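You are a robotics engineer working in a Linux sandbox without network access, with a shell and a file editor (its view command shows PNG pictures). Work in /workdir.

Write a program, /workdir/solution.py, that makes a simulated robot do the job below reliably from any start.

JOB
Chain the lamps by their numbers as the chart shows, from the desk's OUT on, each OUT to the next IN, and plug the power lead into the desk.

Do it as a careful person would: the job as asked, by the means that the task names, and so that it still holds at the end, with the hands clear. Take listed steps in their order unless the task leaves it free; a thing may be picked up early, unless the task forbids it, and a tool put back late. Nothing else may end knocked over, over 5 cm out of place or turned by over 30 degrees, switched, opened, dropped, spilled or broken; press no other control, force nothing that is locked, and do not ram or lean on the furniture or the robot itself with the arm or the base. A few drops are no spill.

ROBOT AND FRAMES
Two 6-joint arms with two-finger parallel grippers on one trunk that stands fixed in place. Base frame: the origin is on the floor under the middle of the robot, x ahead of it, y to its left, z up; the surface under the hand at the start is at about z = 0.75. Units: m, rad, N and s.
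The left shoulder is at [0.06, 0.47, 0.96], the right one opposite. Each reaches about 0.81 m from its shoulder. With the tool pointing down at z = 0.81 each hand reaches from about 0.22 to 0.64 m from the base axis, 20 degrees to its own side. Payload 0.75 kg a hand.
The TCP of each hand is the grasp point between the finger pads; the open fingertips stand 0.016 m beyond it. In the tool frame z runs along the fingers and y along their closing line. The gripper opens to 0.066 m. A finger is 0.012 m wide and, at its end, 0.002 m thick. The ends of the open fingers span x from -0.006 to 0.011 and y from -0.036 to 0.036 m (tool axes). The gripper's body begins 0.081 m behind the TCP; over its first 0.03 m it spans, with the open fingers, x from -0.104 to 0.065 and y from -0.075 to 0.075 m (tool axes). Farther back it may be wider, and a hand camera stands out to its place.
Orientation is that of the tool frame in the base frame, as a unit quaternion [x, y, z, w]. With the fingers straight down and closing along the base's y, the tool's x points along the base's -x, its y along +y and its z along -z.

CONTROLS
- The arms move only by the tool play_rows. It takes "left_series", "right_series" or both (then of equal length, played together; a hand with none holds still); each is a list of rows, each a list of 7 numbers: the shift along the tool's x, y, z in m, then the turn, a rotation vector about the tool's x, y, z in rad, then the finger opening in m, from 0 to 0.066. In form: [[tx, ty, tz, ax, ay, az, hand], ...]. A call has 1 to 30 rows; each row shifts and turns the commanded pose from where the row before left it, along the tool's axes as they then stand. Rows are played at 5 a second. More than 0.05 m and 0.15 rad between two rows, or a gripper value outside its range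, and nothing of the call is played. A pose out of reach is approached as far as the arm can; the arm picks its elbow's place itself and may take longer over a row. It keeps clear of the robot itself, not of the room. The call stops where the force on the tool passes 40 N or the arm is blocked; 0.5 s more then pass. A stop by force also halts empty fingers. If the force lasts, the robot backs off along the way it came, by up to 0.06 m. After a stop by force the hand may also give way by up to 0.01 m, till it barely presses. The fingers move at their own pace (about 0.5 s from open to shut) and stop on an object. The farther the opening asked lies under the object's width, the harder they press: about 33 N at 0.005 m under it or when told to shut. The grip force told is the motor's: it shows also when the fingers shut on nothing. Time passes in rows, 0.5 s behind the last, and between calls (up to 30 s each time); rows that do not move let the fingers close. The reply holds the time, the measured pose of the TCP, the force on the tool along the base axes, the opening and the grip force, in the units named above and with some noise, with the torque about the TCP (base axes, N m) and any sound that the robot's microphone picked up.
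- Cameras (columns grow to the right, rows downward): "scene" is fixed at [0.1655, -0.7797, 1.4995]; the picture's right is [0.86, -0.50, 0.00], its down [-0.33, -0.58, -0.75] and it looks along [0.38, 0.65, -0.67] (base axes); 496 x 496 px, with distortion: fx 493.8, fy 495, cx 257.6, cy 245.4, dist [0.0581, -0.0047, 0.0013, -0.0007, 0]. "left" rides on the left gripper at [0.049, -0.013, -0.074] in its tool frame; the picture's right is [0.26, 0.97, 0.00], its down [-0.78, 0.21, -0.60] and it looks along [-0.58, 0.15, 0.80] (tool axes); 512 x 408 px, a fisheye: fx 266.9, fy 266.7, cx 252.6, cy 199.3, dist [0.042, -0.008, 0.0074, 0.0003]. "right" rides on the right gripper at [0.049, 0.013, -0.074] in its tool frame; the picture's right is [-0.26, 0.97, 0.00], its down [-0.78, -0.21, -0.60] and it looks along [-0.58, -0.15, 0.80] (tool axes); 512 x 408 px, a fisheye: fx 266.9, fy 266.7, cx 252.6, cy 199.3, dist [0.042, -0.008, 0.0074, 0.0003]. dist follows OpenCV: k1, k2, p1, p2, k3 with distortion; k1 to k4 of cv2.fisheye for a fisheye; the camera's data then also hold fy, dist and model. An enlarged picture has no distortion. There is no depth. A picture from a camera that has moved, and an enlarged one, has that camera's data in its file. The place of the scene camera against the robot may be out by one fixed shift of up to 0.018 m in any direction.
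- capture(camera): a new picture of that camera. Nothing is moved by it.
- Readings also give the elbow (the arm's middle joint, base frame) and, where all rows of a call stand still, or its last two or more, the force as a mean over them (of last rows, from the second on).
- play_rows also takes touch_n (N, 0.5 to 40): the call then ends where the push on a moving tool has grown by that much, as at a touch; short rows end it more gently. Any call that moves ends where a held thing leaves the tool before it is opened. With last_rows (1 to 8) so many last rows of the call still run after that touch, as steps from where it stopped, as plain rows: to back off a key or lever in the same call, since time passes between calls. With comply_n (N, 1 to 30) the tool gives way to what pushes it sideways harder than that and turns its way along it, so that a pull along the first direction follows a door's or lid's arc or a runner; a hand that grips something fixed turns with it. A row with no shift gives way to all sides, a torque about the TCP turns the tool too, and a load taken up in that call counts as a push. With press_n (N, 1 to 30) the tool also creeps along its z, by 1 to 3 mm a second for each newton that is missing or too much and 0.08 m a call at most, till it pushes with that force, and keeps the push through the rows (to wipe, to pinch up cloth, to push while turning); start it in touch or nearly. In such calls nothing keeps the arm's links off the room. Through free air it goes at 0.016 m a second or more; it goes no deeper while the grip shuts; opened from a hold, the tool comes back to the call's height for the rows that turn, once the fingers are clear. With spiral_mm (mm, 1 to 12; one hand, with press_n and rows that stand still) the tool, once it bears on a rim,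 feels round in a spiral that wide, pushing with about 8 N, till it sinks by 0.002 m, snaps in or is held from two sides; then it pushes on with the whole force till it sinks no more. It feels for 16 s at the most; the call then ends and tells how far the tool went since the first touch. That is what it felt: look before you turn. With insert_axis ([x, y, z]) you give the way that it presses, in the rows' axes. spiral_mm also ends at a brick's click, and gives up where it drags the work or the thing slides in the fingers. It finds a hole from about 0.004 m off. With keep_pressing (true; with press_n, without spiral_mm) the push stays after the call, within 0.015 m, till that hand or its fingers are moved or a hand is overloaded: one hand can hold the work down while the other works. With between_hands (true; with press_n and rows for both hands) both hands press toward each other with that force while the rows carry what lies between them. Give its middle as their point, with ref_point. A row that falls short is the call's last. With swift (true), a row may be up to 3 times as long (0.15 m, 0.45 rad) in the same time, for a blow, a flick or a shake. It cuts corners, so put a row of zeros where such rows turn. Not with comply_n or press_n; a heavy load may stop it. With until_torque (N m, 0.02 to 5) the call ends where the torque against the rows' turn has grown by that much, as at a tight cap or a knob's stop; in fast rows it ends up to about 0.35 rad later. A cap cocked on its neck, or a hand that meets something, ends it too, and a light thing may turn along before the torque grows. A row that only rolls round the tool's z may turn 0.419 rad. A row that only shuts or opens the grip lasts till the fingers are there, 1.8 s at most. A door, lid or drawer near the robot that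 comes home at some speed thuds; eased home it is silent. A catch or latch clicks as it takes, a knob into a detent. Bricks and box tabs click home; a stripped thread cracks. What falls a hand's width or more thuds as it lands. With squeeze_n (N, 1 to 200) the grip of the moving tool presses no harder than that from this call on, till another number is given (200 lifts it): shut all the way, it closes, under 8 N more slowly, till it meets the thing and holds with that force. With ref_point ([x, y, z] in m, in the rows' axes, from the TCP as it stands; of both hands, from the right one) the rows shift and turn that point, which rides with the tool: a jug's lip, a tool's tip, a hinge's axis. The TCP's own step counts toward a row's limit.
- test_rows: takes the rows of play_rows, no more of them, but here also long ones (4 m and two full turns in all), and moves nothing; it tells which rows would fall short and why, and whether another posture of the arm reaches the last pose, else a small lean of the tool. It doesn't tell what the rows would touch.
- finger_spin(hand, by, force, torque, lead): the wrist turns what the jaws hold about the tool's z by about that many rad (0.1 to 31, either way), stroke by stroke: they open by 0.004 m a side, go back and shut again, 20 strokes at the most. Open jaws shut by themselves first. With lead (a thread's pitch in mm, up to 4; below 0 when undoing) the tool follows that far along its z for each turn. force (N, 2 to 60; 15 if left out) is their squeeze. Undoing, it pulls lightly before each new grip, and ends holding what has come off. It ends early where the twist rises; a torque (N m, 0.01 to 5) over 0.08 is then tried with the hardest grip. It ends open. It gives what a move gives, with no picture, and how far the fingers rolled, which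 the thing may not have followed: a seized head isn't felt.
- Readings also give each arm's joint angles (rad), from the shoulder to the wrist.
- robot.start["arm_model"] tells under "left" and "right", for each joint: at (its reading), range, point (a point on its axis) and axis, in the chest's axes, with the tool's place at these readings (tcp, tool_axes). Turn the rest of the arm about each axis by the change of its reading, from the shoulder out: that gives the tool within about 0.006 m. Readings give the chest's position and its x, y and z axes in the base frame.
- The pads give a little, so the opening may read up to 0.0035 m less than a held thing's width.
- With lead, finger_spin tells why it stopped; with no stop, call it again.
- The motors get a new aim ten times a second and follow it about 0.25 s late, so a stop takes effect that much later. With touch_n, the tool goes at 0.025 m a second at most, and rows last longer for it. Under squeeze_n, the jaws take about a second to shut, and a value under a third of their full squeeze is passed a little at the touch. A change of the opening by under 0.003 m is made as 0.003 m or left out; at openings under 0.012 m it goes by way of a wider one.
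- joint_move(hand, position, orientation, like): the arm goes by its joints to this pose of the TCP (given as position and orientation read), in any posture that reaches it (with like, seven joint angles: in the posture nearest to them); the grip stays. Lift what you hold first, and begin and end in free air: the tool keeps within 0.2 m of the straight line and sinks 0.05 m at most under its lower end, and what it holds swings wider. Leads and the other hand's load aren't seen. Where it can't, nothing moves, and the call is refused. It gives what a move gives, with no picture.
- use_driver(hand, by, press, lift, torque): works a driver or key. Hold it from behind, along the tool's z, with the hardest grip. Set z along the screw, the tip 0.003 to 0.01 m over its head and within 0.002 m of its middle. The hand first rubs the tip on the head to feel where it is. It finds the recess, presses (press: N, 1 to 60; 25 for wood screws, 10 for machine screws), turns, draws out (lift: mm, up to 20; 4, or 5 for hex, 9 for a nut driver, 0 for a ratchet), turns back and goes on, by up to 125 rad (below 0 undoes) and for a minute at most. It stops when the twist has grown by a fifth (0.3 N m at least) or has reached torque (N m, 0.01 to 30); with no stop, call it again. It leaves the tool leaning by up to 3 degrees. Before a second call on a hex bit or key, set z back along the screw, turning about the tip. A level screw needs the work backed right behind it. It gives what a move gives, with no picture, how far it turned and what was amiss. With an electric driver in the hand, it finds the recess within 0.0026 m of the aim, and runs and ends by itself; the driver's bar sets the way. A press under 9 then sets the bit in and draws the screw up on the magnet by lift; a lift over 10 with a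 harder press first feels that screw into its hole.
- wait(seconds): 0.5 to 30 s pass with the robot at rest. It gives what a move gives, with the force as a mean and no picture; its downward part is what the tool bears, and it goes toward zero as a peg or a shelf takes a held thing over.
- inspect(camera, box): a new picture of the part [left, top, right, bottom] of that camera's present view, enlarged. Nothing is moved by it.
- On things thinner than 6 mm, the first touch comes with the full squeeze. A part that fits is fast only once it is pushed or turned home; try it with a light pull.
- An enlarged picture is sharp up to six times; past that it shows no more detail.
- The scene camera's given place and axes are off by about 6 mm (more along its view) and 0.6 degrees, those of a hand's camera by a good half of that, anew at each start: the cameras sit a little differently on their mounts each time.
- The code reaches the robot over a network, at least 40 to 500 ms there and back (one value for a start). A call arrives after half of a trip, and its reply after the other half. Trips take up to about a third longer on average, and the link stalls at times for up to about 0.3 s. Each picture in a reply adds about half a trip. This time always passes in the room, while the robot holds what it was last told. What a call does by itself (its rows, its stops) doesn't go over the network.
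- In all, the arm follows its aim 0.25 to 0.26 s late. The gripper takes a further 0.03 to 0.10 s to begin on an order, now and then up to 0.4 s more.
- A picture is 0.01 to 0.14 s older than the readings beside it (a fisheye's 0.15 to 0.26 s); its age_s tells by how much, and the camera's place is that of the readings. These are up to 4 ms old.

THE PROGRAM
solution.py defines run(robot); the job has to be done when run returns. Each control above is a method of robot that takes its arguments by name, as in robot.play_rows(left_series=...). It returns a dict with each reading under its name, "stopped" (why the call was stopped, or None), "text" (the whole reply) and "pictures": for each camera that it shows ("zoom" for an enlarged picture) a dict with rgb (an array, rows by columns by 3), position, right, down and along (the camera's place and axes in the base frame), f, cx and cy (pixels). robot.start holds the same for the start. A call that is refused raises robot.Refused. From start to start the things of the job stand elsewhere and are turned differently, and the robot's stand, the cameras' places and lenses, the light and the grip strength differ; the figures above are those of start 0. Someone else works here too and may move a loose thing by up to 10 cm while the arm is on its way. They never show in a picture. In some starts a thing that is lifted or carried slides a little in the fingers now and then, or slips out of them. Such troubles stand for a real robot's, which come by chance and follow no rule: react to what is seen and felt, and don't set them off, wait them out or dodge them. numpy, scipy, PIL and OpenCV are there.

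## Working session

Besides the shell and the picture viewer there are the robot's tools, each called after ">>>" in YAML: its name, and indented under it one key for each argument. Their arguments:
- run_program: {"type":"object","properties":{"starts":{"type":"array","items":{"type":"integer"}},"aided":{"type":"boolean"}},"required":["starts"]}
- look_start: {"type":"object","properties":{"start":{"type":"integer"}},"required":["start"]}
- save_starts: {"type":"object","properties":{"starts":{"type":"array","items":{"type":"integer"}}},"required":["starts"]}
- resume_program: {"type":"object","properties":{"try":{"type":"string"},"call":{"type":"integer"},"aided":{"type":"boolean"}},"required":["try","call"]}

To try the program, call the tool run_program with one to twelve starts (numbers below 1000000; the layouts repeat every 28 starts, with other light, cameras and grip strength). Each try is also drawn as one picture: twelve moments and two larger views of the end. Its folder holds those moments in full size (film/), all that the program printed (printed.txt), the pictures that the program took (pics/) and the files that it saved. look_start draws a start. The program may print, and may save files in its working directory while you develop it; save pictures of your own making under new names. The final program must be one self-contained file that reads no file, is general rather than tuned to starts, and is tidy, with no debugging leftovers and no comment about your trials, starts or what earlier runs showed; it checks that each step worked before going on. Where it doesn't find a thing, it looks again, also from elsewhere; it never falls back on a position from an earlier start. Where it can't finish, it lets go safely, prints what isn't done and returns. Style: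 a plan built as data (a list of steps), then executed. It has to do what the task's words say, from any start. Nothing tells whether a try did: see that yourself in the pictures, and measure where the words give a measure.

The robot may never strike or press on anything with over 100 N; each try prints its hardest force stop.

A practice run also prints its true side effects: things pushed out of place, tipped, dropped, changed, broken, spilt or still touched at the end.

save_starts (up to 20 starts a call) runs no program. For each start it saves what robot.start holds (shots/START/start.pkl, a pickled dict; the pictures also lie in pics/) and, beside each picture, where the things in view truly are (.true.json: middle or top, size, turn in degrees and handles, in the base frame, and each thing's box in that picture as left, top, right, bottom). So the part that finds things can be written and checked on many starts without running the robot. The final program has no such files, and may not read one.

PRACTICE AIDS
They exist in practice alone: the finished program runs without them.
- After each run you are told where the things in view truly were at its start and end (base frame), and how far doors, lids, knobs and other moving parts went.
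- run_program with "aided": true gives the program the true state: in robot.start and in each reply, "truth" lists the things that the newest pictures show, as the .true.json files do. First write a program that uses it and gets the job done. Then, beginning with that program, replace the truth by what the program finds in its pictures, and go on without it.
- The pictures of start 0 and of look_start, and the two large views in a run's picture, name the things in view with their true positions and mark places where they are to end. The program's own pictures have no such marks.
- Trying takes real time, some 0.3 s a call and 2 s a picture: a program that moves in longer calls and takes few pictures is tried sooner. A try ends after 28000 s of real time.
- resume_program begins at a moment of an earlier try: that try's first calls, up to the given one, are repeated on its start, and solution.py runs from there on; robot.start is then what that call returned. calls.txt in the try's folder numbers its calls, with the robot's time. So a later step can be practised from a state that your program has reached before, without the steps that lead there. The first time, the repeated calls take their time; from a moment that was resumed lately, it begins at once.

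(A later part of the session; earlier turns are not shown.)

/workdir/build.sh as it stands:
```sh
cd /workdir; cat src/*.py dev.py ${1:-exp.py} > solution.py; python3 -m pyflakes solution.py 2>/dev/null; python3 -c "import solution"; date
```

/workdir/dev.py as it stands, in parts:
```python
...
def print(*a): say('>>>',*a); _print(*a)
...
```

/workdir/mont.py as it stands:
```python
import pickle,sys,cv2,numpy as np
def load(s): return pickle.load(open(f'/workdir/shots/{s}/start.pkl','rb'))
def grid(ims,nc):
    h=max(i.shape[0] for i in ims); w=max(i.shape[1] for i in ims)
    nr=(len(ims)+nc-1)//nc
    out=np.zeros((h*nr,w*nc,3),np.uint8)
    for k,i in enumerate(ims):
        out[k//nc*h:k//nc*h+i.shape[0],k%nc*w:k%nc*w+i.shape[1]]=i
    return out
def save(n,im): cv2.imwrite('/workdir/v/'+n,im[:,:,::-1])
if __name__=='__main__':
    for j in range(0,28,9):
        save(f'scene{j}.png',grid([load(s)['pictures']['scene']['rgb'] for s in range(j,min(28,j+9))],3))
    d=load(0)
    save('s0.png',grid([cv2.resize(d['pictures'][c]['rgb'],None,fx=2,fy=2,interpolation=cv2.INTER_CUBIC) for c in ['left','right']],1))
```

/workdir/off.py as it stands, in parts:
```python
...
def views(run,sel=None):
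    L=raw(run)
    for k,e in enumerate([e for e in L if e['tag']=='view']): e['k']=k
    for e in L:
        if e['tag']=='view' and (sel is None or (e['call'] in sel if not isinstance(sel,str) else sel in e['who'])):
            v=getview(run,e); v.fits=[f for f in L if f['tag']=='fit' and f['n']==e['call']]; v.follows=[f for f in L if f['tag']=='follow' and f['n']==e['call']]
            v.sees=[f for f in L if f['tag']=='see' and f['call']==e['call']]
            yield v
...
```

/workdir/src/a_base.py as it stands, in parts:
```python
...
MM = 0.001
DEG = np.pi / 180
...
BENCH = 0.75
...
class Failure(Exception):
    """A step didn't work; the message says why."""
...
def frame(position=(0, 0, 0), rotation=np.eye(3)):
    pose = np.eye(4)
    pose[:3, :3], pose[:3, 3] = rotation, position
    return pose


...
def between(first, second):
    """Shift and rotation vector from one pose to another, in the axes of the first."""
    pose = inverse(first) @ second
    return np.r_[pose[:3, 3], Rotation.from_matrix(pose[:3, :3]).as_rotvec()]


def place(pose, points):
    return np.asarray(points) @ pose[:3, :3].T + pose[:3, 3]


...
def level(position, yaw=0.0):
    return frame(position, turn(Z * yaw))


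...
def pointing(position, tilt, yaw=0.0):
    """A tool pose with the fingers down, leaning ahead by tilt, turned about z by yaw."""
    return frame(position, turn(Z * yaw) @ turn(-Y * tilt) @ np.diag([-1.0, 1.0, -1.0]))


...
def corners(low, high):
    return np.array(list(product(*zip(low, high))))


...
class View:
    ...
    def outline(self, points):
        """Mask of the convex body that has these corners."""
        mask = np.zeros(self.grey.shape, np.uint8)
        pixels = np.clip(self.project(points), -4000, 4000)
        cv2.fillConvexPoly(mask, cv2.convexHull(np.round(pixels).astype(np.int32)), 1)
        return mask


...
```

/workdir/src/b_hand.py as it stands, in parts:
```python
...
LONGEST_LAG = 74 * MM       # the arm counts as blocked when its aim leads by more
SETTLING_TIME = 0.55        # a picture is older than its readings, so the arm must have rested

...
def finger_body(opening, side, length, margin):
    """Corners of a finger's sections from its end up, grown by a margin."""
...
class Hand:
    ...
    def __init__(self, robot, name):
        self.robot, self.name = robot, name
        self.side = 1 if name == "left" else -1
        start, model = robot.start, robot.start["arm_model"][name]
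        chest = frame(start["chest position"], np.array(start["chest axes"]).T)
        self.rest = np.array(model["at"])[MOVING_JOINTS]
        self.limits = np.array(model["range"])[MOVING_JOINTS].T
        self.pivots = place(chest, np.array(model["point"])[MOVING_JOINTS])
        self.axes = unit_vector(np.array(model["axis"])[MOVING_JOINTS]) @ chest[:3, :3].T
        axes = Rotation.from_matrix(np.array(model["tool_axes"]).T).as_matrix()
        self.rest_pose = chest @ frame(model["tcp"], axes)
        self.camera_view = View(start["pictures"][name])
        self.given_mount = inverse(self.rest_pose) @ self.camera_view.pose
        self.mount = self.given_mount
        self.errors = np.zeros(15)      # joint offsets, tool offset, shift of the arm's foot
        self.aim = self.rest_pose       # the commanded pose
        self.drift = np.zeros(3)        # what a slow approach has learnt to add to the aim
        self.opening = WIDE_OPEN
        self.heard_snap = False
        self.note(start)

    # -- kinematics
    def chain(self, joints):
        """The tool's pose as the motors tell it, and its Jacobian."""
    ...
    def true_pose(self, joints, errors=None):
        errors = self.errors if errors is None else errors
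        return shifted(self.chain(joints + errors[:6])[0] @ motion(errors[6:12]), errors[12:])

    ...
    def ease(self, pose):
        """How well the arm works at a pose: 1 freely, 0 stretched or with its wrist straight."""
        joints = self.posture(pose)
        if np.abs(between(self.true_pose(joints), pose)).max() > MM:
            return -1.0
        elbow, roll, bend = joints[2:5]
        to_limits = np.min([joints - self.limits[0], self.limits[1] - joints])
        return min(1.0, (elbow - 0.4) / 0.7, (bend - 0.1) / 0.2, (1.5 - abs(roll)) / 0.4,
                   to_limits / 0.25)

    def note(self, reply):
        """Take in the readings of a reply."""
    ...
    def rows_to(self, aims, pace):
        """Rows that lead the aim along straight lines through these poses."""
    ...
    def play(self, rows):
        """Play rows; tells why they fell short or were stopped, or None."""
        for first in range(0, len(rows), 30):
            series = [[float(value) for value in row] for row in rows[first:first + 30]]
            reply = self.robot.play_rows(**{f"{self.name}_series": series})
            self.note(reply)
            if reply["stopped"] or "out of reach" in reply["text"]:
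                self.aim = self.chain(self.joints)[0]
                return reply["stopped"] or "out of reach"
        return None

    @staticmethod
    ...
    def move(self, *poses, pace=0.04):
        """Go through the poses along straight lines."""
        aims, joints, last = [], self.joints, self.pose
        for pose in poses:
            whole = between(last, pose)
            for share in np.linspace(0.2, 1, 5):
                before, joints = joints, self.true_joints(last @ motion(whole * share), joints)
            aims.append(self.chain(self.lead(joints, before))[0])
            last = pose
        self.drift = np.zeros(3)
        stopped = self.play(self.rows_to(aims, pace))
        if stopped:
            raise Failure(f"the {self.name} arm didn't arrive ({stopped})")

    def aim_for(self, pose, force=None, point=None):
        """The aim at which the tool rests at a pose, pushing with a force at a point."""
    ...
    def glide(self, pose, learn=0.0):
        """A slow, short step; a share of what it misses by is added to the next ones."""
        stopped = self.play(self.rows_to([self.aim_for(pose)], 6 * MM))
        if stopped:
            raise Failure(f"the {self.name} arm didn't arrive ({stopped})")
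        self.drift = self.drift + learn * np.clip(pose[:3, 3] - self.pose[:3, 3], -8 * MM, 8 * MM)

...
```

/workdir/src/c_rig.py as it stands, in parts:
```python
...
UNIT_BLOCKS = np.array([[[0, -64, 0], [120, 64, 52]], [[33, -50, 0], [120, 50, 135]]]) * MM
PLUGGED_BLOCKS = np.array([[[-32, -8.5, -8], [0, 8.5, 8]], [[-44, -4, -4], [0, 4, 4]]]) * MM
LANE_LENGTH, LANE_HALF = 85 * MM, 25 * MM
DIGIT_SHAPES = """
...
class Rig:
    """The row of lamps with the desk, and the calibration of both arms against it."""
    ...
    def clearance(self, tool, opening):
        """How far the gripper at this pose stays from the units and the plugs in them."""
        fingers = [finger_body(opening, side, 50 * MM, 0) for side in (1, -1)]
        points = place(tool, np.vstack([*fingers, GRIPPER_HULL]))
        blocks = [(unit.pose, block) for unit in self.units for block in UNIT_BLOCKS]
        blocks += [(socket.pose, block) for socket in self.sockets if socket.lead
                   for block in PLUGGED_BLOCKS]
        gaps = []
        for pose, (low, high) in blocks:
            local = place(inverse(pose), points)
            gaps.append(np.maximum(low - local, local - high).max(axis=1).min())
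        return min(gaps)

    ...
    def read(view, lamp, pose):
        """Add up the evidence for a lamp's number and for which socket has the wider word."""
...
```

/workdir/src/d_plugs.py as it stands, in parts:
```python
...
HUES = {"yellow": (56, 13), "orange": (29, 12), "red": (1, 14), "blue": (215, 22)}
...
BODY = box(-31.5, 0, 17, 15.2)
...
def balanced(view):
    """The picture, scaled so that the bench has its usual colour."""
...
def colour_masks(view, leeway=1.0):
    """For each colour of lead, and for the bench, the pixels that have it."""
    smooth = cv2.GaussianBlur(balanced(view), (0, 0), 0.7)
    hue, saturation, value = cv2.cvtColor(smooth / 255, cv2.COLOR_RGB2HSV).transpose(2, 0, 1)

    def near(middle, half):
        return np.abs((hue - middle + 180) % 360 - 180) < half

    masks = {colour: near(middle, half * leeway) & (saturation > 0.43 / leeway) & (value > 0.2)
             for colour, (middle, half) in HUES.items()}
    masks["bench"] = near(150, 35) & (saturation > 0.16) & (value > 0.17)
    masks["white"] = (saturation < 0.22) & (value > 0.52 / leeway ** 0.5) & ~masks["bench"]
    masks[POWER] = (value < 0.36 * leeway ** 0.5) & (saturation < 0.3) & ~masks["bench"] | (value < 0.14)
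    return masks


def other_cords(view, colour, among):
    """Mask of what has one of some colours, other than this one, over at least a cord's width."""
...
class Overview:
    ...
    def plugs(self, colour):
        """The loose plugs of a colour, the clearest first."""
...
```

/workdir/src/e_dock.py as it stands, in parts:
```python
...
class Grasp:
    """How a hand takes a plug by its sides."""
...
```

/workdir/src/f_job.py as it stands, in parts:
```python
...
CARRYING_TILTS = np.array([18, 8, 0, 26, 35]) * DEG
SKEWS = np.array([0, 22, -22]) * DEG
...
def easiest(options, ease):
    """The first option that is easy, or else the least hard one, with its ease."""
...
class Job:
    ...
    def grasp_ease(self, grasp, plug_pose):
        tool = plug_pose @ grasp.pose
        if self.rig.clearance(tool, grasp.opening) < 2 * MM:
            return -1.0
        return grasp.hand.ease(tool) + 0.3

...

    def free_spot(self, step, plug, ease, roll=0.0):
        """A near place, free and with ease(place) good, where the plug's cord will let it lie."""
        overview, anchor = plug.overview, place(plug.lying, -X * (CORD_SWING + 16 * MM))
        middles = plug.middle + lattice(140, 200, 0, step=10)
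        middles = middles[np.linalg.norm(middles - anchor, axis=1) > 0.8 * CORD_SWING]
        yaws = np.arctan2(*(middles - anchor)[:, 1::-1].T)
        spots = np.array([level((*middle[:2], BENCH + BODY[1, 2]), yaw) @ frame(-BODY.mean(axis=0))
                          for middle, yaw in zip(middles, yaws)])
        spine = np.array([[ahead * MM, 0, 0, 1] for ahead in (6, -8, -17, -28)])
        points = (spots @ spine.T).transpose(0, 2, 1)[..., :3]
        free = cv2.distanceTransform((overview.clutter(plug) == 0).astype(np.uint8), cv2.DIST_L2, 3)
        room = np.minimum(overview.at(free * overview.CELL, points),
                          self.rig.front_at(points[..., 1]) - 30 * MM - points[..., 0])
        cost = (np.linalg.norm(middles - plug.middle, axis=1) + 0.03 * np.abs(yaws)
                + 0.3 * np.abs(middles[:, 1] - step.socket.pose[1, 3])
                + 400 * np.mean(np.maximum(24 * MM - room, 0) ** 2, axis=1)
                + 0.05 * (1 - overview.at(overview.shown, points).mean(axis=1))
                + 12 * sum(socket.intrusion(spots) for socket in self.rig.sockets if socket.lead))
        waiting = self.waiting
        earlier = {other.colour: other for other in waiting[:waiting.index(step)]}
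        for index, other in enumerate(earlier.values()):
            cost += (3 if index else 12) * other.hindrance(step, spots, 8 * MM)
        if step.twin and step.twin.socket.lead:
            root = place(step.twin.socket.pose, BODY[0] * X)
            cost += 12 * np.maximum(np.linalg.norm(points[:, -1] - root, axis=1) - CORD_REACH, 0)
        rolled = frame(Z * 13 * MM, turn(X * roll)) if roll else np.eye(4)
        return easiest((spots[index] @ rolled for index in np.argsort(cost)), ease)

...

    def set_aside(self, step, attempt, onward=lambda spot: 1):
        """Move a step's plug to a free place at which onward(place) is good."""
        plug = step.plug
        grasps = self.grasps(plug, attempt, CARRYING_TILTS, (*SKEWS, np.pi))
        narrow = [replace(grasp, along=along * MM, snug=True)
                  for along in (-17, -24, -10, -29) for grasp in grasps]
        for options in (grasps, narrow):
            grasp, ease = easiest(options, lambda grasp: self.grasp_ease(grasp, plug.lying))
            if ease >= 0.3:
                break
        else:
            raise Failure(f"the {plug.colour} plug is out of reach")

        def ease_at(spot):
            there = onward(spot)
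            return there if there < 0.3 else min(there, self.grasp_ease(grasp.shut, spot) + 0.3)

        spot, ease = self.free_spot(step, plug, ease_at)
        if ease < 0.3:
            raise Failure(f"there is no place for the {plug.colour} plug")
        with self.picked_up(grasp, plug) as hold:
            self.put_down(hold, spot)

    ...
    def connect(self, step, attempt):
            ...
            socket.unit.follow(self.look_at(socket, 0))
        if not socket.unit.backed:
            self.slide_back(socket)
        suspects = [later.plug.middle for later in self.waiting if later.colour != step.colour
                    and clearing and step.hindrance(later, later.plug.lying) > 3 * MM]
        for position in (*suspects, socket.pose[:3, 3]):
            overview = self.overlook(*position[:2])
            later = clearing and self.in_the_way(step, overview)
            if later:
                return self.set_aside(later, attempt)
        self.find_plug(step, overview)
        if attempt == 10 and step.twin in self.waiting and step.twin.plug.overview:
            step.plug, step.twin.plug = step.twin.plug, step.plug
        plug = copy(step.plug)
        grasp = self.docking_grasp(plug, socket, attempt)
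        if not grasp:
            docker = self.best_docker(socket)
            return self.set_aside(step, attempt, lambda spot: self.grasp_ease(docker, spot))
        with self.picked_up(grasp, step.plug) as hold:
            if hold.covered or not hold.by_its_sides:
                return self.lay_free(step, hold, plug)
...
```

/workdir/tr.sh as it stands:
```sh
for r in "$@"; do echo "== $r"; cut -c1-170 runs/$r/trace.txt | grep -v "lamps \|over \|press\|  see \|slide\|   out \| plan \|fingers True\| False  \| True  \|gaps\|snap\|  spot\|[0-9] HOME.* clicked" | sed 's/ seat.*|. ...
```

View /workdir/v/a.png

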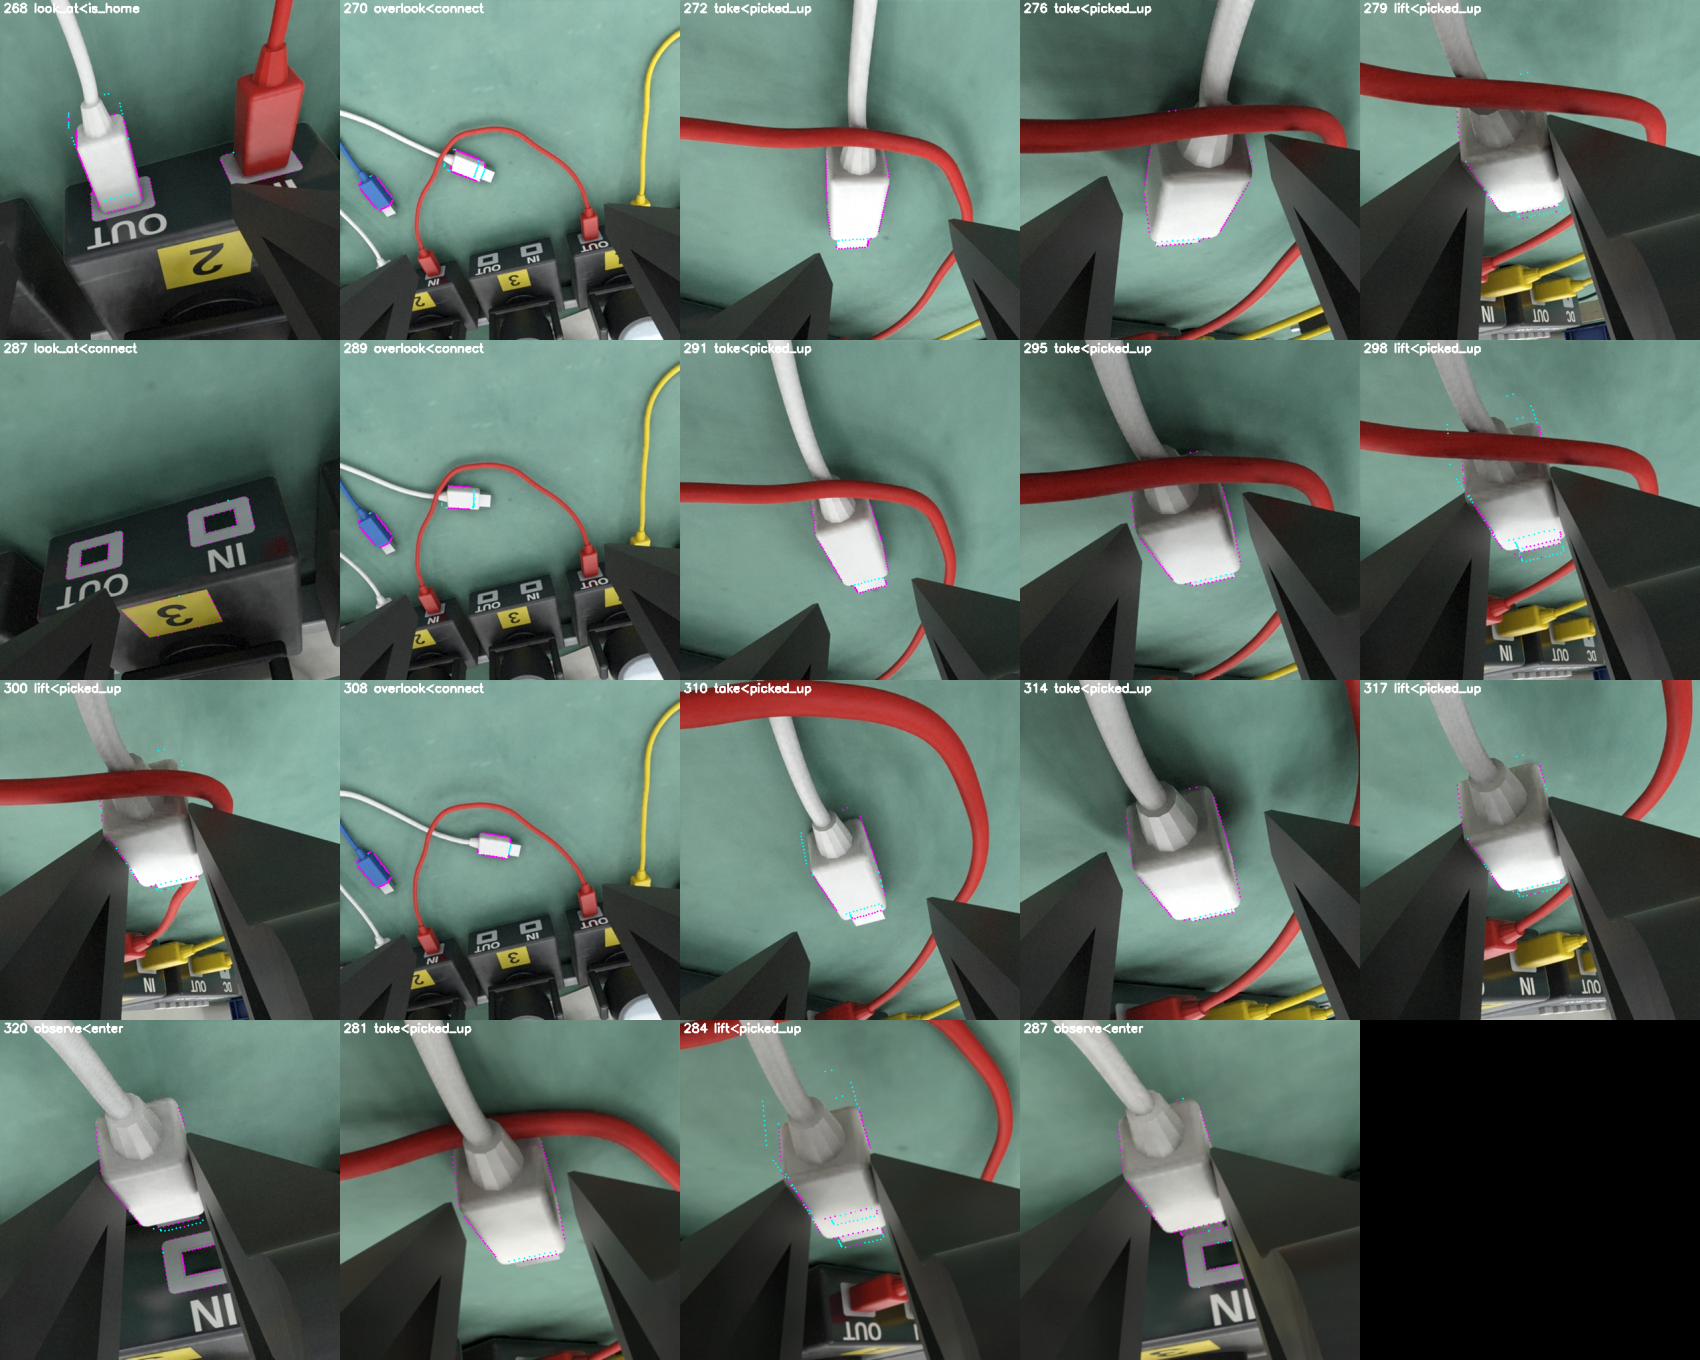

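```bash
cd /workdir && cat off.py && cat e31.py
```

```text
import glob,pickle,sys,os
exec(''.join(open(f).read() for f in sorted(glob.glob('/workdir/src/*.py'))))
from mont import grid,save
np.set_printoptions(suppress=True,linewidth=200,precision=2)
def mm(v): return np.round(np.asarray(v)*1000,1)
def six(v): return '%6.1f %6.1f %6.1f | %5.1f %5.1f %5.1f'%(*(v[:3]*1000),*(v[3:]/DEG))
def p6(T): return six(between(np.eye(4),T))
def unview(d):
    v=View.__new__(View); v.__dict__.update(d); v.rgb=v.rgb.astype(np.float32); v.grey=v.rgb.mean(2); return v
def logs(run,tag=None):
    out=[]
    with open(f'/workdir/runs/{run}/log.pkl','rb') as f:
        while True:
            try: e=pickle.load(f)
            except EOFError: break
            if tag is None or e['tag'] in tag.split(','):
                if 'view' in e: e['view']=unview(e['view'])
                out.append(e)
    return out
def show(v,pts=(),k=1,gamma=1,col=(255,0,255)):
    im=(255*(v.rgb/255)**gamma).astype(np.uint8)
    if k!=1: im=cv2.resize(im,None,fx=k,fy=k,interpolation=cv2.INTER_CUBIC)
    if v.blocked is not None:
        for c in cv2.findContours(v.blocked,cv2.RETR_LIST,cv2.CHAIN_APPROX_NONE)[0]: cv2.polylines(im,[(c*k).astype(np.int32)],True,(0,200,255))
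    for P in pts:
        for u in v.project(np.atleast_2d(P)):
            if abs(u).max()<3000: cv2.circle(im,tuple(((u+.5)*k-.5).round().astype(int)),1,col,-1)
    return im

def reblock(v,gap,margin=.7*MM):
    v.blocked=np.zeros(v.grey.shape,np.uint8)
    for side in(1,-1): v.blocked|=v.outline(place(v.tool,finger_body(gap,side,70*MM,margin)))

def raw(run):
    out=[]
    with open(f'/workdir/runs/{run}/log.pkl','rb') as f:
        while True:
            try: out.append(pickle.load(f))
            except EOFError: return out
def getview(run,e,L=None):
    fs=sorted([f for f in glob.glob(f'/workdir/runs/{run}/pics/*.png') if not os.path.basename(f).startswith('000')],key=lambda f:int(os.path.basename(f).split('_')[0]))[e['k']:]
    v=View.__new__(View); v.__dict__.update({k:e[k] for k in('size','focal','centre','fisheye','pose','joints','tool')})
    v.rgb=cv2.imread(fs[0])[:,:,::-1].astype(np.float32); v.grey=v.rgb.mean(2); reblock(v,e['gap']); v.n=e['call']; v.gap=e['gap']; v.hand=e['hand']; v.who=e['who']
    return v
def views(run,sel=None):
    L=raw(run)
    for k,e in enumerate([e for e in L if e['tag']=='view']): e['k']=k
    for e in L:
        if e['tag']=='view' and (sel is None or (e['call'] in sel if not isinstance(sel,str) else sel in e['who'])):
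            v=getview(run,e); v.fits=[f for f in L if f['tag']=='fit' and f['n']==e['call']]; v.follows=[f for f in L if f['tag']=='follow' and f['n']==e['call']]
            v.sees=[f for f in L if f['tag']=='see' and f['call']==e['call']]
            yield v
def draw(v,gamma=.75,fits=True):
    im=(255*(v.rgb/255)**gamma).astype(np.uint8).copy()
    F=v.fits if fits else []
    F=[f for i,f in enumerate(F) if i==len(F)-1 or np.linalg.norm(F[i+1]['pose'][:3,3]-f['pose'][:3,3])>.007]
    for f in F:
        n=min(len(f['px']),len(f['agree']))
        for u,a,s in zip(f['px'][:n],f['agree'],f['vis']):
            if s and abs(u).max()<3000: cv2.circle(im,tuple(u.round().astype(int)),1,(255,0,255) if a else (0,255,255),-1)
    cv2.putText(im,f'{v.n} {v.who}',(5,18),0,.6,(255,255,255),2)
    return im
from off import *
run=sys.argv[1]; colour=sys.argv[2]; front=float(sys.argv[3])
_s=Plug.settle
def s(p,v,*a,**k):
    p0=p.pose; _s(p,v,*a,**k); print('   cand',p6(p0),'->',p6(p.pose),'q %.2f'%p.quality)
Plug.settle=s
ims=[]
for v in views(run,[int(x) for x in sys.argv[4:]]):
    o=Overview(v,front); print(v.n)
    for p in o.plugs(colour): print(p6(p.pose),p.quality)
    ims.append(cv2.resize((o.layers[colour]*255).astype(np.uint8),None,fx=3,fy=3,interpolation=0))
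    ims.append(cv2.resize((o.layers['bench']*255).astype(np.uint8),None,fx=3,fy=3,interpolation=0))
cv2.imwrite('v/a.png',np.vstack([np.hstack(ims[i:i+2]) for i in range(0,len(ims),2)]))
```

```bash
cd /workdir && cat > e33.py <<'EOF'
from off import *
# coloured share of held plugs (last accepted pose) over a run, per colour
import itertools
def stats(v,pose,colour):
    body=v.outline(place(pose,corners(BODY[0]+2*MM,BODY[1]-2*MM)))
    vis=(body>0)&(v.blocked==0)
    sm=cv2.GaussianBlur(balanced(v),(0,0),.7); h,s,val=cv2.cvtColor(sm/255,cv2.COLOR_RGB2HSV).transpose(2,0,1)
    m=colour_masks(v,2.0)
    return m[colour][vis].mean(),m['bench'][vis].mean(),np.percentile(s[vis],(20,50,80)),np.percentile(val[vis],(20,50,80)),np.median(sm[vis],0),np.median(v.rgb[vis],0)
for run,calls in(('023_start29',(279,298,300,317,320)),('023_start2',(284,287))):
    for v in views(run,calls):
        f=[f for f in v.fits if len(f['px'])>70]
        pose=f[1]['pose']
        v.blocked=v.outline(place(v.tool,finger_body(v.gap,1,70*MM,.7*MM)))
        b0=v.blocked.copy()
        v.blocked|=other_cords(v,'white',HUES)
        print(run,v.n,*stats(v,pose,'white'))
        v.blocked=v.outline(place(v.tool,finger_body(v.gap,-1,70*MM,.7*MM)))|other_cords(v,'white',HUES)
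        print('   other',*stats(v,pose,'white'))
EOF
python3 e33.py
```

```text
023_start29 279 0.49751381215469614 0.0 [0.03 0.07 0.13] [0.25 0.37 0.8 ] [93.48 92.4  86.47] [93. 93. 89.]
   other 0.5187213260322628 0.0 [0.03 0.07 0.14] [0.25 0.37 0.82] [95.39 94.28 88.33] [95. 95. 91.]
023_start29 298 0.6528953044632487 0.0 [0.04 0.05 0.13] [0.3  0.56 0.9 ] [141.44 142.25 135.84] [130. 132. 129.]
   other 0.655440195830168 0.0 [0.04 0.05 0.12] [0.3  0.57 0.91] [144.7  145.89 139.46] [133. 135. 133.]
023_start29 300 0.5756085361787262 0.0 [0.03 0.05 0.12] [0.27 0.54 0.86] [135.95 137.08 131.2 ] [143. 145. 142.]
   other 0.5785472972972973 0.0 [0.03 0.04 0.12] [0.27 0.55 0.86] [139.09 140.07 134.14] [146. 148. 145.]
023_start29 317 0.7561571838904846 0.0 [0.04 0.07 0.12] [0.34 0.47 0.88] [120.4  118.53 112.55] [106. 107. 103.]
   other 0.7720484099394875 0.0 [0.04 0.06 0.12] [0.35 0.48 0.9 ] [122.51 120.44 114.77] [108. 109. 105.]
023_start29 320 0.9962254810964668 0.0 [0.05 0.06 0.06] [0.55 0.75 0.97] [190.8  187.43 181.04] [158. 160. 157.]
   other 0.9893428063943162 0.0 [0.05 0.06 0.06] [0.56 0.76 0.99] [192.65 189.21 182.45] [159. 161. 158.]
023_start2 284 0.9393993671263956 0.0 [0.02 0.04 0.08] [0.42 0.54 0.79] [137.91 137.11 131.23] [113. 112. 106.]
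   other 0.9378368446839784 0.0 [0.02 0.04 0.08] [0.41 0.54 0.8 ] [138.56 137.62 131.8 ] [113. 112. 106.]
023_start2 287 0.9937095282146161 0.0 [0.05 0.06 0.08] [0.55 0.74 0.92] [188.72 185.15 177.9 ] [147. 146. 140.]
   other 0.9927512989928796 0.0 [0.05 0.06 0.08] [0.55 0.74 0.93] [189.16 185.67 178.52] [147. 147. 141.]
```

```bash
cd /workdir && cp -r src src_023 && python3 - <<'EOF'
import re
def sub(f,a,b,n=1):
    s=open(f).read(); assert s.count(a)>=1,(f,a); open(f,'w').write(s.replace(a,b,n))
sub('src/d_plugs.py','(value > 0.52 / leeway ** 0.5)','(value > 0.52 / leeway ** 0.8)')
sub('src/c_rig.py','''LANE_LENGTH, LANE_HALF''','''# The platform on which the arms stand, with the margin that they keep from it.
PLATFORM_BLOCK = np.array([[-1, -1, 0], [0.205, 1, 0.825]])
LANE_LENGTH, LANE_HALF''')
sub('src/c_rig.py','''        """How far the gripper at this pose stays from the units and the plugs in them."""''','''        """How far the gripper at this pose stays from the platform, the units and their plugs."""''')
sub('src/c_rig.py','''        blocks = [(unit.pose, block) for unit in self.units for block in UNIT_BLOCKS]
''','''        blocks = [(frame(), PLATFORM_BLOCK)]
        blocks += [(unit.pose, block) for unit in self.units for block in UNIT_BLOCKS]
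''')
sub('src/b_hand.py','''        self.heard_snap = False
        self.note(start)''','''        self.heard_snap = False
        self.unreached = []             # poses that the arm has fallen short of
        self.note(start)''')
sub('src/b_hand.py','''        if np.abs(between(self.true_pose(joints), pose)).max() > MM:
            return -1.0
''','''        if (np.abs(between(self.true_pose(joints), pose)).max() > MM
                or any(np.abs(between(other, pose)).max() < 0.05 for other in self.unreached)):
            return -1.0
''')
sub('src/b_hand.py','''        stopped = self.play(self.rows_to(aims, pace))
        if stopped:
            raise Failure(f"the {self.name} arm didn't arrive ({stopped})")
''','''        self.go(self.rows_to(aims, pace), last)
''')
sub('src/b_hand.py','''        stopped = self.play(self.rows_to([self.aim_for(pose)], 6 * MM))
        if stopped:
            raise Failure(f"the {self.name} arm didn't arrive ({stopped})")
''','''        self.go(self.rows_to([self.aim_for(pose)], 6 * MM), pose)
''')
sub('src/b_hand.py','''            if reply["stopped"] or "out of reach" in reply["text"]:
                self.aim = self.chain(self.joints)[0]
                return reply["stopped"] or "out of reach"
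        return None
''','''            if reply["stopped"] or OUT_OF_REACH in reply["text"]:
                self.aim = self.chain(self.joints)[0]
                return reply["stopped"] or OUT_OF_REACH
        return None

    def go(self, rows, goal):
        """Play rows that have to bring the tool to its goal."""
        stopped = self.play(rows)
        if stopped == OUT_OF_REACH:
            self.unreached.append(goal)
        if stopped:
            raise Failure(f"the {self.name} arm didn't arrive ({stopped})")
''')
sub('src/b_hand.py','''SETTLING_TIME =''','''OUT_OF_REACH = "out of reach"
SETTLING_TIME =''')
sub('src/f_job.py','''    def set_aside(self, step, attempt, onward=lambda spot: 1):
        """Move a step's plug to a free place at which onward(place) is good."""
        plug = step.plug
        grasps = self.grasps(plug, attempt, CARRYING_TILTS, (*SKEWS, np.pi))
        narrow = [replace(grasp, along=along * MM, snug=True)
                  for along in (-17, -24, -10, -29) for grasp in grasps]
        for options in (grasps, narrow):
            grasp, ease = easiest(options, lambda grasp: self.grasp_ease(grasp, plug.lying))
            if ease >= 0.3:
                break
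        else:
            raise Failure(f"the {plug.colour} plug is out of reach")
''','''    def set_aside(self, step, attempt, onward=lambda spot: 1):
        """Move a step's plug to a free place at which onward(place) is good."""
        plug, grasp = step.plug, self.carrying_grasp(step.plug, attempt)
        if not grasp:
            raise Failure(f"the {plug.colour} plug is out of reach")
''')
sub('src/f_job.py','''    def free_spot(self''','''    def carrying_grasp(self, plug, attempt):
        """Any grasp that takes the plug from where it lies, or None."""
        grasps = self.grasps(plug, attempt, CARRYING_TILTS, (*SKEWS, np.pi))
        narrow = [replace(grasp, along=along * MM, snug=True)
                  for along in (-17, -24, -10, -29) for grasp in grasps]
        for options in (grasps, narrow):
            grasp, ease = easiest(options, lambda grasp: self.grasp_ease(grasp, plug.lying))
            if ease >= 0.3:
                return grasp
        return None

    def free_spot(self''')
sub('src/f_job.py','''        if attempt == 10 and step.twin in self.waiting and step.twin.plug.overview:
''','''        if (step.twin in self.waiting and step.twin.plug.overview
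                and (attempt == 10 or not self.carrying_grasp(step.plug, attempt))):
''')
sub('src/f_job.py','''            if later:
                return self.set_aside(later, attempt)''','''            if later and self.carrying_grasp(later.plug, attempt):
                return self.set_aside(later, attempt)''')
EOF
cat > e34.py <<'EOF'
import pickle,re
from off import *
out=pickle.load(open('runs/025_start5/body.pkl','rb'))
rig=Rig([])
for y,z,t,yaw,txt in out:
    m=re.search(r'short: row ([\d, ]+) \(row \d+: ([^;]*); short by ([\d.]+)',txt)
    if not m or 'body' not in m.group(2) or y not in(.08,.35,.5): continue
    rows=[int(x) for x in m.group(1).split(',')]
    x=0.38-0.01*(rows[0]-1)+float(m.group(3))
    xs=[x for x in np.arange(.38,.1,-.002) if rig.clearance(pointing((x,y,z),t*DEG,yaw*DEG),.034)<.002]
    print(y,z,t,yaw,'true %.3f model %.3f'%(x,xs[0] if xs else 0))
EOF
python3 e34.py
```

```text
0.08 0.768 0 0 true 0.204 model 0.226
0.08 0.768 18 0 true 0.261 model 0.286
0.08 0.768 35 0 true 0.276 model 0.314
0.08 0.768 0 78 true 0.240 model 0.244
0.08 0.768 18 78 true 0.242 model 0.250
0.08 0.768 18 45 true 0.248 model 0.284
0.08 0.768 18 -45 true 0.248 model 0.284
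0.08 0.768 18 -78 true 0.244 model 0.250
0.08 0.768 0 -78 true 0.240 model 0.244
0.08 0.82 0 0 true 0.189 model 0.220
0.08 0.82 18 0 true 0.192 model 0.220
0.08 0.82 35 0 true 0.201 model 0.228
0.08 0.82 0 78 true 0.222 model 0.232
0.08 0.82 18 78 true 0.225 model 0.232
0.35 0.768 0 0 true 0.204 model 0.226
0.35 0.768 18 0 true 0.264 model 0.286
0.35 0.768 35 0 true 0.277 model 0.314
0.35 0.768 0 78 true 0.240 model 0.244
0.35 0.768 18 78 true 0.257 model 0.250
0.35 0.768 18 45 true 0.255 model 0.284
0.35 0.768 18 -45 true 0.252 model 0.284
0.35 0.768 18 -78 true 0.257 model 0.250
0.35 0.768 0 -78 true 0.240 model 0.244
0.35 0.82 0 0 true 0.190 model 0.220
0.35 0.82 18 0 true 0.199 model 0.220
0.35 0.82 35 0 true 0.224 model 0.228
0.35 0.82 0 78 true 0.224 model 0.232
0.35 0.82 18 78 true 0.229 model 0.232
0.35 0.9 0 0 true 0.129 model 0.000
0.35 0.9 18 0 true 0.126 model 0.000
0.35 0.9 35 0 true 0.167 model 0.000
0.5 0.768 0 0 true 0.233 model 0.226
0.5 0.768 18 0 true 0.264 model 0.286
0.5 0.768 0 78 true 0.246 model 0.244
0.5 0.768 18 78 true 0.258 model 0.250
0.5 0.768 18 45 true 0.256 model 0.284
0.5 0.768 18 -45 true 0.256 model 0.284
0.5 0.768 18 -78 true 0.257 model 0.250
0.5 0.768 0 -78 true 0.246 model 0.244
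```

```bash
cd /workdir && for r in 018 019 020; do sh tr.sh ${r}_start5 | head -8 | cut -c1-200; done; cat > e35.py <<'EOF'
from off import *
st=pickle.load(open('shots/5/start.pkl','rb'))
class R: start=st
j=Job(R)
for x,y,h in((242,75,78),(234,83,123),(236,75,90)):
    P=level((x*MM,y*MM,BENCH+BODY[1,2]),h*DEG)
    print(x,y,h)
    for skew in (0,22,-22,45,-45,180):
      for hand in j.hands:
        print(' ',skew,hand.name,' '.join('%d:%5.1f/%4.1f'%(t,1e3*j.rig.clearance(P@g.pose,g.opening),hand.ease(P@g.pose)) for t in(0,8,18,26,35) for g in [Grasp(hand,t*DEG,skew*DEG,snug=abs(skew)!=45)]))
EOF
python3 e35.py
```

```text
== 018_start5
 51 68 [("the desk's OUT", 'yellow', 1, 0.109), ("lamp 1's IN", 'yellow', -1, 0.03), ("lamp 1's OUT", 'red', 1, -0.026), ("lamp 2's IN", 'red', -1, -0.226), ("lamp 2'
 63 86 slid search, q was 0.57 0.0 0.0 0.0 | 0.0 0.0 -0.0
 63 86 pick left tilt 18 skew 0 along -17 yel(237,42,-102,0.57) gap 16.0
 66 93 slid search, q was 0.63 -1.6 -0.0 3.3 | 0.0 -6.0 0.0
 79 108 slid search, q was 0.61 -1.6 -0.0 3.3 | 0.0 -6.0 0.0
 97 130 !! stopped in row 2 (left hand): the force on the tool passed its limit at 40 N (the readings are from after the stop); the commanded pose is now the measur
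 102 135 slid search, q was 0.65 -1.6 -0.0 3.3 | 0.0 -6.0 -0.0
== 019_start5
 51 66 [("the desk's OUT", 'yellow', 1, 0.11), ("lamp 1's IN", 'yellow', -1, 0.031), ("lamp 1's OUT", 'red', 1, -0.025), ("lamp 2's IN", 'red', -1, -0.225), ("lamp 2'
 67 88 SLID 454.3 144.8 750.0 | 0.0 0.0 0.3 True
 78 103 slid search, q was 0.48 0.0 0.0 0.0 | 0.0 -0.0 0.0
 78 103 pick left tilt 18 skew 0 along -17 yel(236,43,-102,0.48) gap 16.0 the yellow plug isn't seen in the fingers
 78 103 >>> the desk's OUT: the yellow plug isn't seen in the fingers
 92 125 slid search, q was 0.55 -0.4 -0.0 3.5 | 0.0 -12.0 0.0
 92 125 pick left tilt 18 skew 0 along -17 yel(240,41,-105,0.53) gap 16.0
== 020_start5
 67 90 SLID 454.2 144.5 750.0 | 0.0 0.0 0.2 True
 80 107 pick left tilt 18 skew 0 along -17 SNUG yel(242,74,77,0.86) gap 16.0
 111 146 pick left tilt 18 skew 0 along -17 yel(363,19,-38,0.93) gap 16.0
 134 178 IN THE WAY lamp 1's OUT whi(378,-201,-23,0.88) of lamp 2's OUT by 30
 143 189 pick right tilt 18 skew 0 along -17 whi(378,-202,-22,0.99) gap 16.0
 149 198 put down 356.3 -225.3 h-37.8
 160 211 pick right tilt 22 skew 0 along -17 SNUG red(355,-84,-36,0.95) gap 16.0
242 75 78
  0 left 0:  1.1/ 1.0 8: -0.3/ 1.0 18:-11.0/ 1.0 26:-12.4/ 1.0 35:-13.6/ 0.9
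  0 right 0:  1.1/ 0.8 8: -0.3/ 1.0 18:-11.0/ 1.0 26:-12.4/ 1.0 35:-13.6/ 0.3
  22 left 0: -0.7/ 0.6 8:  0.5/ 0.5 18:  2.1/ 0.4 26:  3.4/ 0.3 35:  3.1/ 0.3
  22 right 0: -0.7/ 0.8 8:  0.5/ 1.0 18:  2.1/ 1.0 26:  3.4/ 1.0 35:  3.1/ 1.0
  -22 left 0: -2.5/ 1.0 8: -6.3/ 1.0 18:-11.5/ 1.0 26:-22.8/ 1.0 35:-36.5/ 1.0
  -22 right 0: -2.5/ 0.8 8: -6.3/ 1.0 18:-11.5/ 1.0 26:-22.8/ 1.0 35:-36.5/ 0.8
  45 left 0: -3.0/-1.0 8:  0.8/-0.9 18:  5.8/-0.9 26:  8.9/-0.8 35:  9.3/-0.8
  45 right 0: -3.0/ 0.8 8:  0.8/ 1.0 18:  5.8/ 1.0 26:  8.9/ 1.0 35:  9.3/ 1.0
  -45 left 0:  1.0/ 1.0 8: -4.7/ 1.0 18:-15.3/ 1.0 26:-26.6/ 1.0 35:-40.3/ 1.0
  -45 right 0:  1.0/ 0.8 8: -4.7/ 1.0 18:-15.3/ 1.0 26:-26.6/ 1.0 35:-40.3/ 1.0
  180 left 0:  1.6/ 1.0 8:  3.0/ 1.0 18:  4.9/ 1.0 26:  6.4/ 1.0 35:  3.1/ 0.4
  180 right 0:  1.6/ 0.1 8:  3.0/ 0.1 18:  4.9/-1.0 26:  6.4/-1.0 35:  3.1/-1.0
234 83 123
  0 left 0:  5.5/-0.9 8:  9.4/-0.9 18: 14.3/-0.8 26: 12.7/-0.8 35: 14.1/-0.8
  0 right 0:  5.5/ 0.7 8:  9.4/ 0.9 18: 14.3/ 1.0 26: 12.7/ 1.0 35: 14.1/ 1.0
  22 left 0:  7.8/-2.5 8: 13.7/-2.2 18: 21.1/-1.9 26: 25.8/-1.9 35: 26.1/-1.8
  22 right 0:  7.8/ 0.7 8: 13.7/ 0.8 18: 21.1/ 0.9 26: 25.8/ 0.9 35: 26.1/ 1.0
  -22 left 0:  3.9/ 0.6 8:  5.3/ 0.5 18:  7.0/ 0.4 26:  8.4/ 0.3 35:  3.1/ 0.3
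  -22 right 0:  3.9/ 0.7 8:  5.3/ 1.0 18:  7.0/ 1.0 26:  8.4/ 1.0 35:  3.1/ 1.0
  45 left 0: 16.9/-4.1 8: 23.8/-3.6 18: 29.9/-3.1 26: 30.2/-2.9 35: 30.6/-2.8
  45 right 0: 16.9/ 0.7 8: 23.8/ 0.7 18: 29.9/ 0.5 26: 30.2/ 0.3 35: 30.6/-0.1
  -45 left 0:  1.5/ 1.0 8: -2.7/ 1.0 18: -6.2/ 1.0 26: -7.6/ 1.0 35:-12.7/ 1.0
  -45 right 0:  1.5/ 0.7 8: -2.7/ 1.0 18: -6.2/ 1.0 26: -7.6/ 1.0 35:-12.7/ 0.4
  180 left 0:  4.4/ 1.0 8:  0.7/ 1.0 18:-11.5/ 1.0 26:-22.8/ 0.3 35:-36.5/-2.2
  180 right 0:  4.4/ 0.7 8:  0.7/ 0.5 18:-11.5/-1.0 26:-22.8/-1.0 35:-36.5/-1.0
236 75 90
  0 left 0:  1.5/ 1.0 8:  1.5/ 1.0 18:  1.5/ 0.9 26:  1.5/ 0.8 35:  1.5/ 0.8
  0 right 0:  1.5/ 0.8 8:  1.5/ 1.0 18:  1.5/ 1.0 26:  1.5/ 1.0 35:  1.5/ 1.0
  22 left 0: -4.3/-0.3 8: -1.6/-0.3 18:  1.8/-0.3 26:  4.5/-0.3 35:  3.1/-0.3
  22 right 0: -4.3/ 0.8 8: -1.6/ 1.0 18:  1.8/ 1.0 26:  4.5/ 1.0 35:  3.1/ 1.0
  -22 left 0: -5.0/ 1.0 8: -7.6/ 1.0 18:-11.5/ 1.0 26:-22.8/ 1.0 35:-30.4/ 1.0
  -22 right 0: -5.0/ 0.8 8: -7.6/ 1.0 18:-11.5/ 1.0 26:-22.8/ 1.0 35:-30.4/ 0.2
  45 left 0: -3.4/-1.9 8:  1.6/-1.7 18:  8.0/-1.5 26: 13.1/-1.5 35: 16.0/-1.5
  45 right 0: -3.4/ 0.8 8:  1.6/ 1.0 18:  8.0/ 1.0 26: 13.1/ 1.0 35: 16.0/ 1.0
  -45 left 0: -4.8/ 1.0 8: -9.6/ 1.0 18:-15.3/ 1.0 26:-26.6/ 1.0 35:-40.3/ 1.0
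  -45 right 0: -4.8/ 0.8 8: -9.6/ 1.0 18:-15.3/ 1.0 26:-26.6/ 1.0 35:-40.3/ 1.0
  180 left 0:  1.5/ 1.0 8:  1.5/ 1.0 18:  1.5/ 1.0 26:  1.5/ 1.0 35:  1.5/-0.3
  180 right 0:  1.5/ 0.9 8:  1.5/ 0.5 18:  1.5/-1.0 26:  1.5/-1.0 35:  1.5/-1.0
```

```bash
cd /workdir && sh build.sh && awk 'length>104' src/*.py | head
```

```text
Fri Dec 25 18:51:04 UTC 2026
    masks[POWER] = (value < 0.36 * leeway ** 0.5) & (saturation < 0.3) & ~masks["bench"] | (value < 0.14)
```

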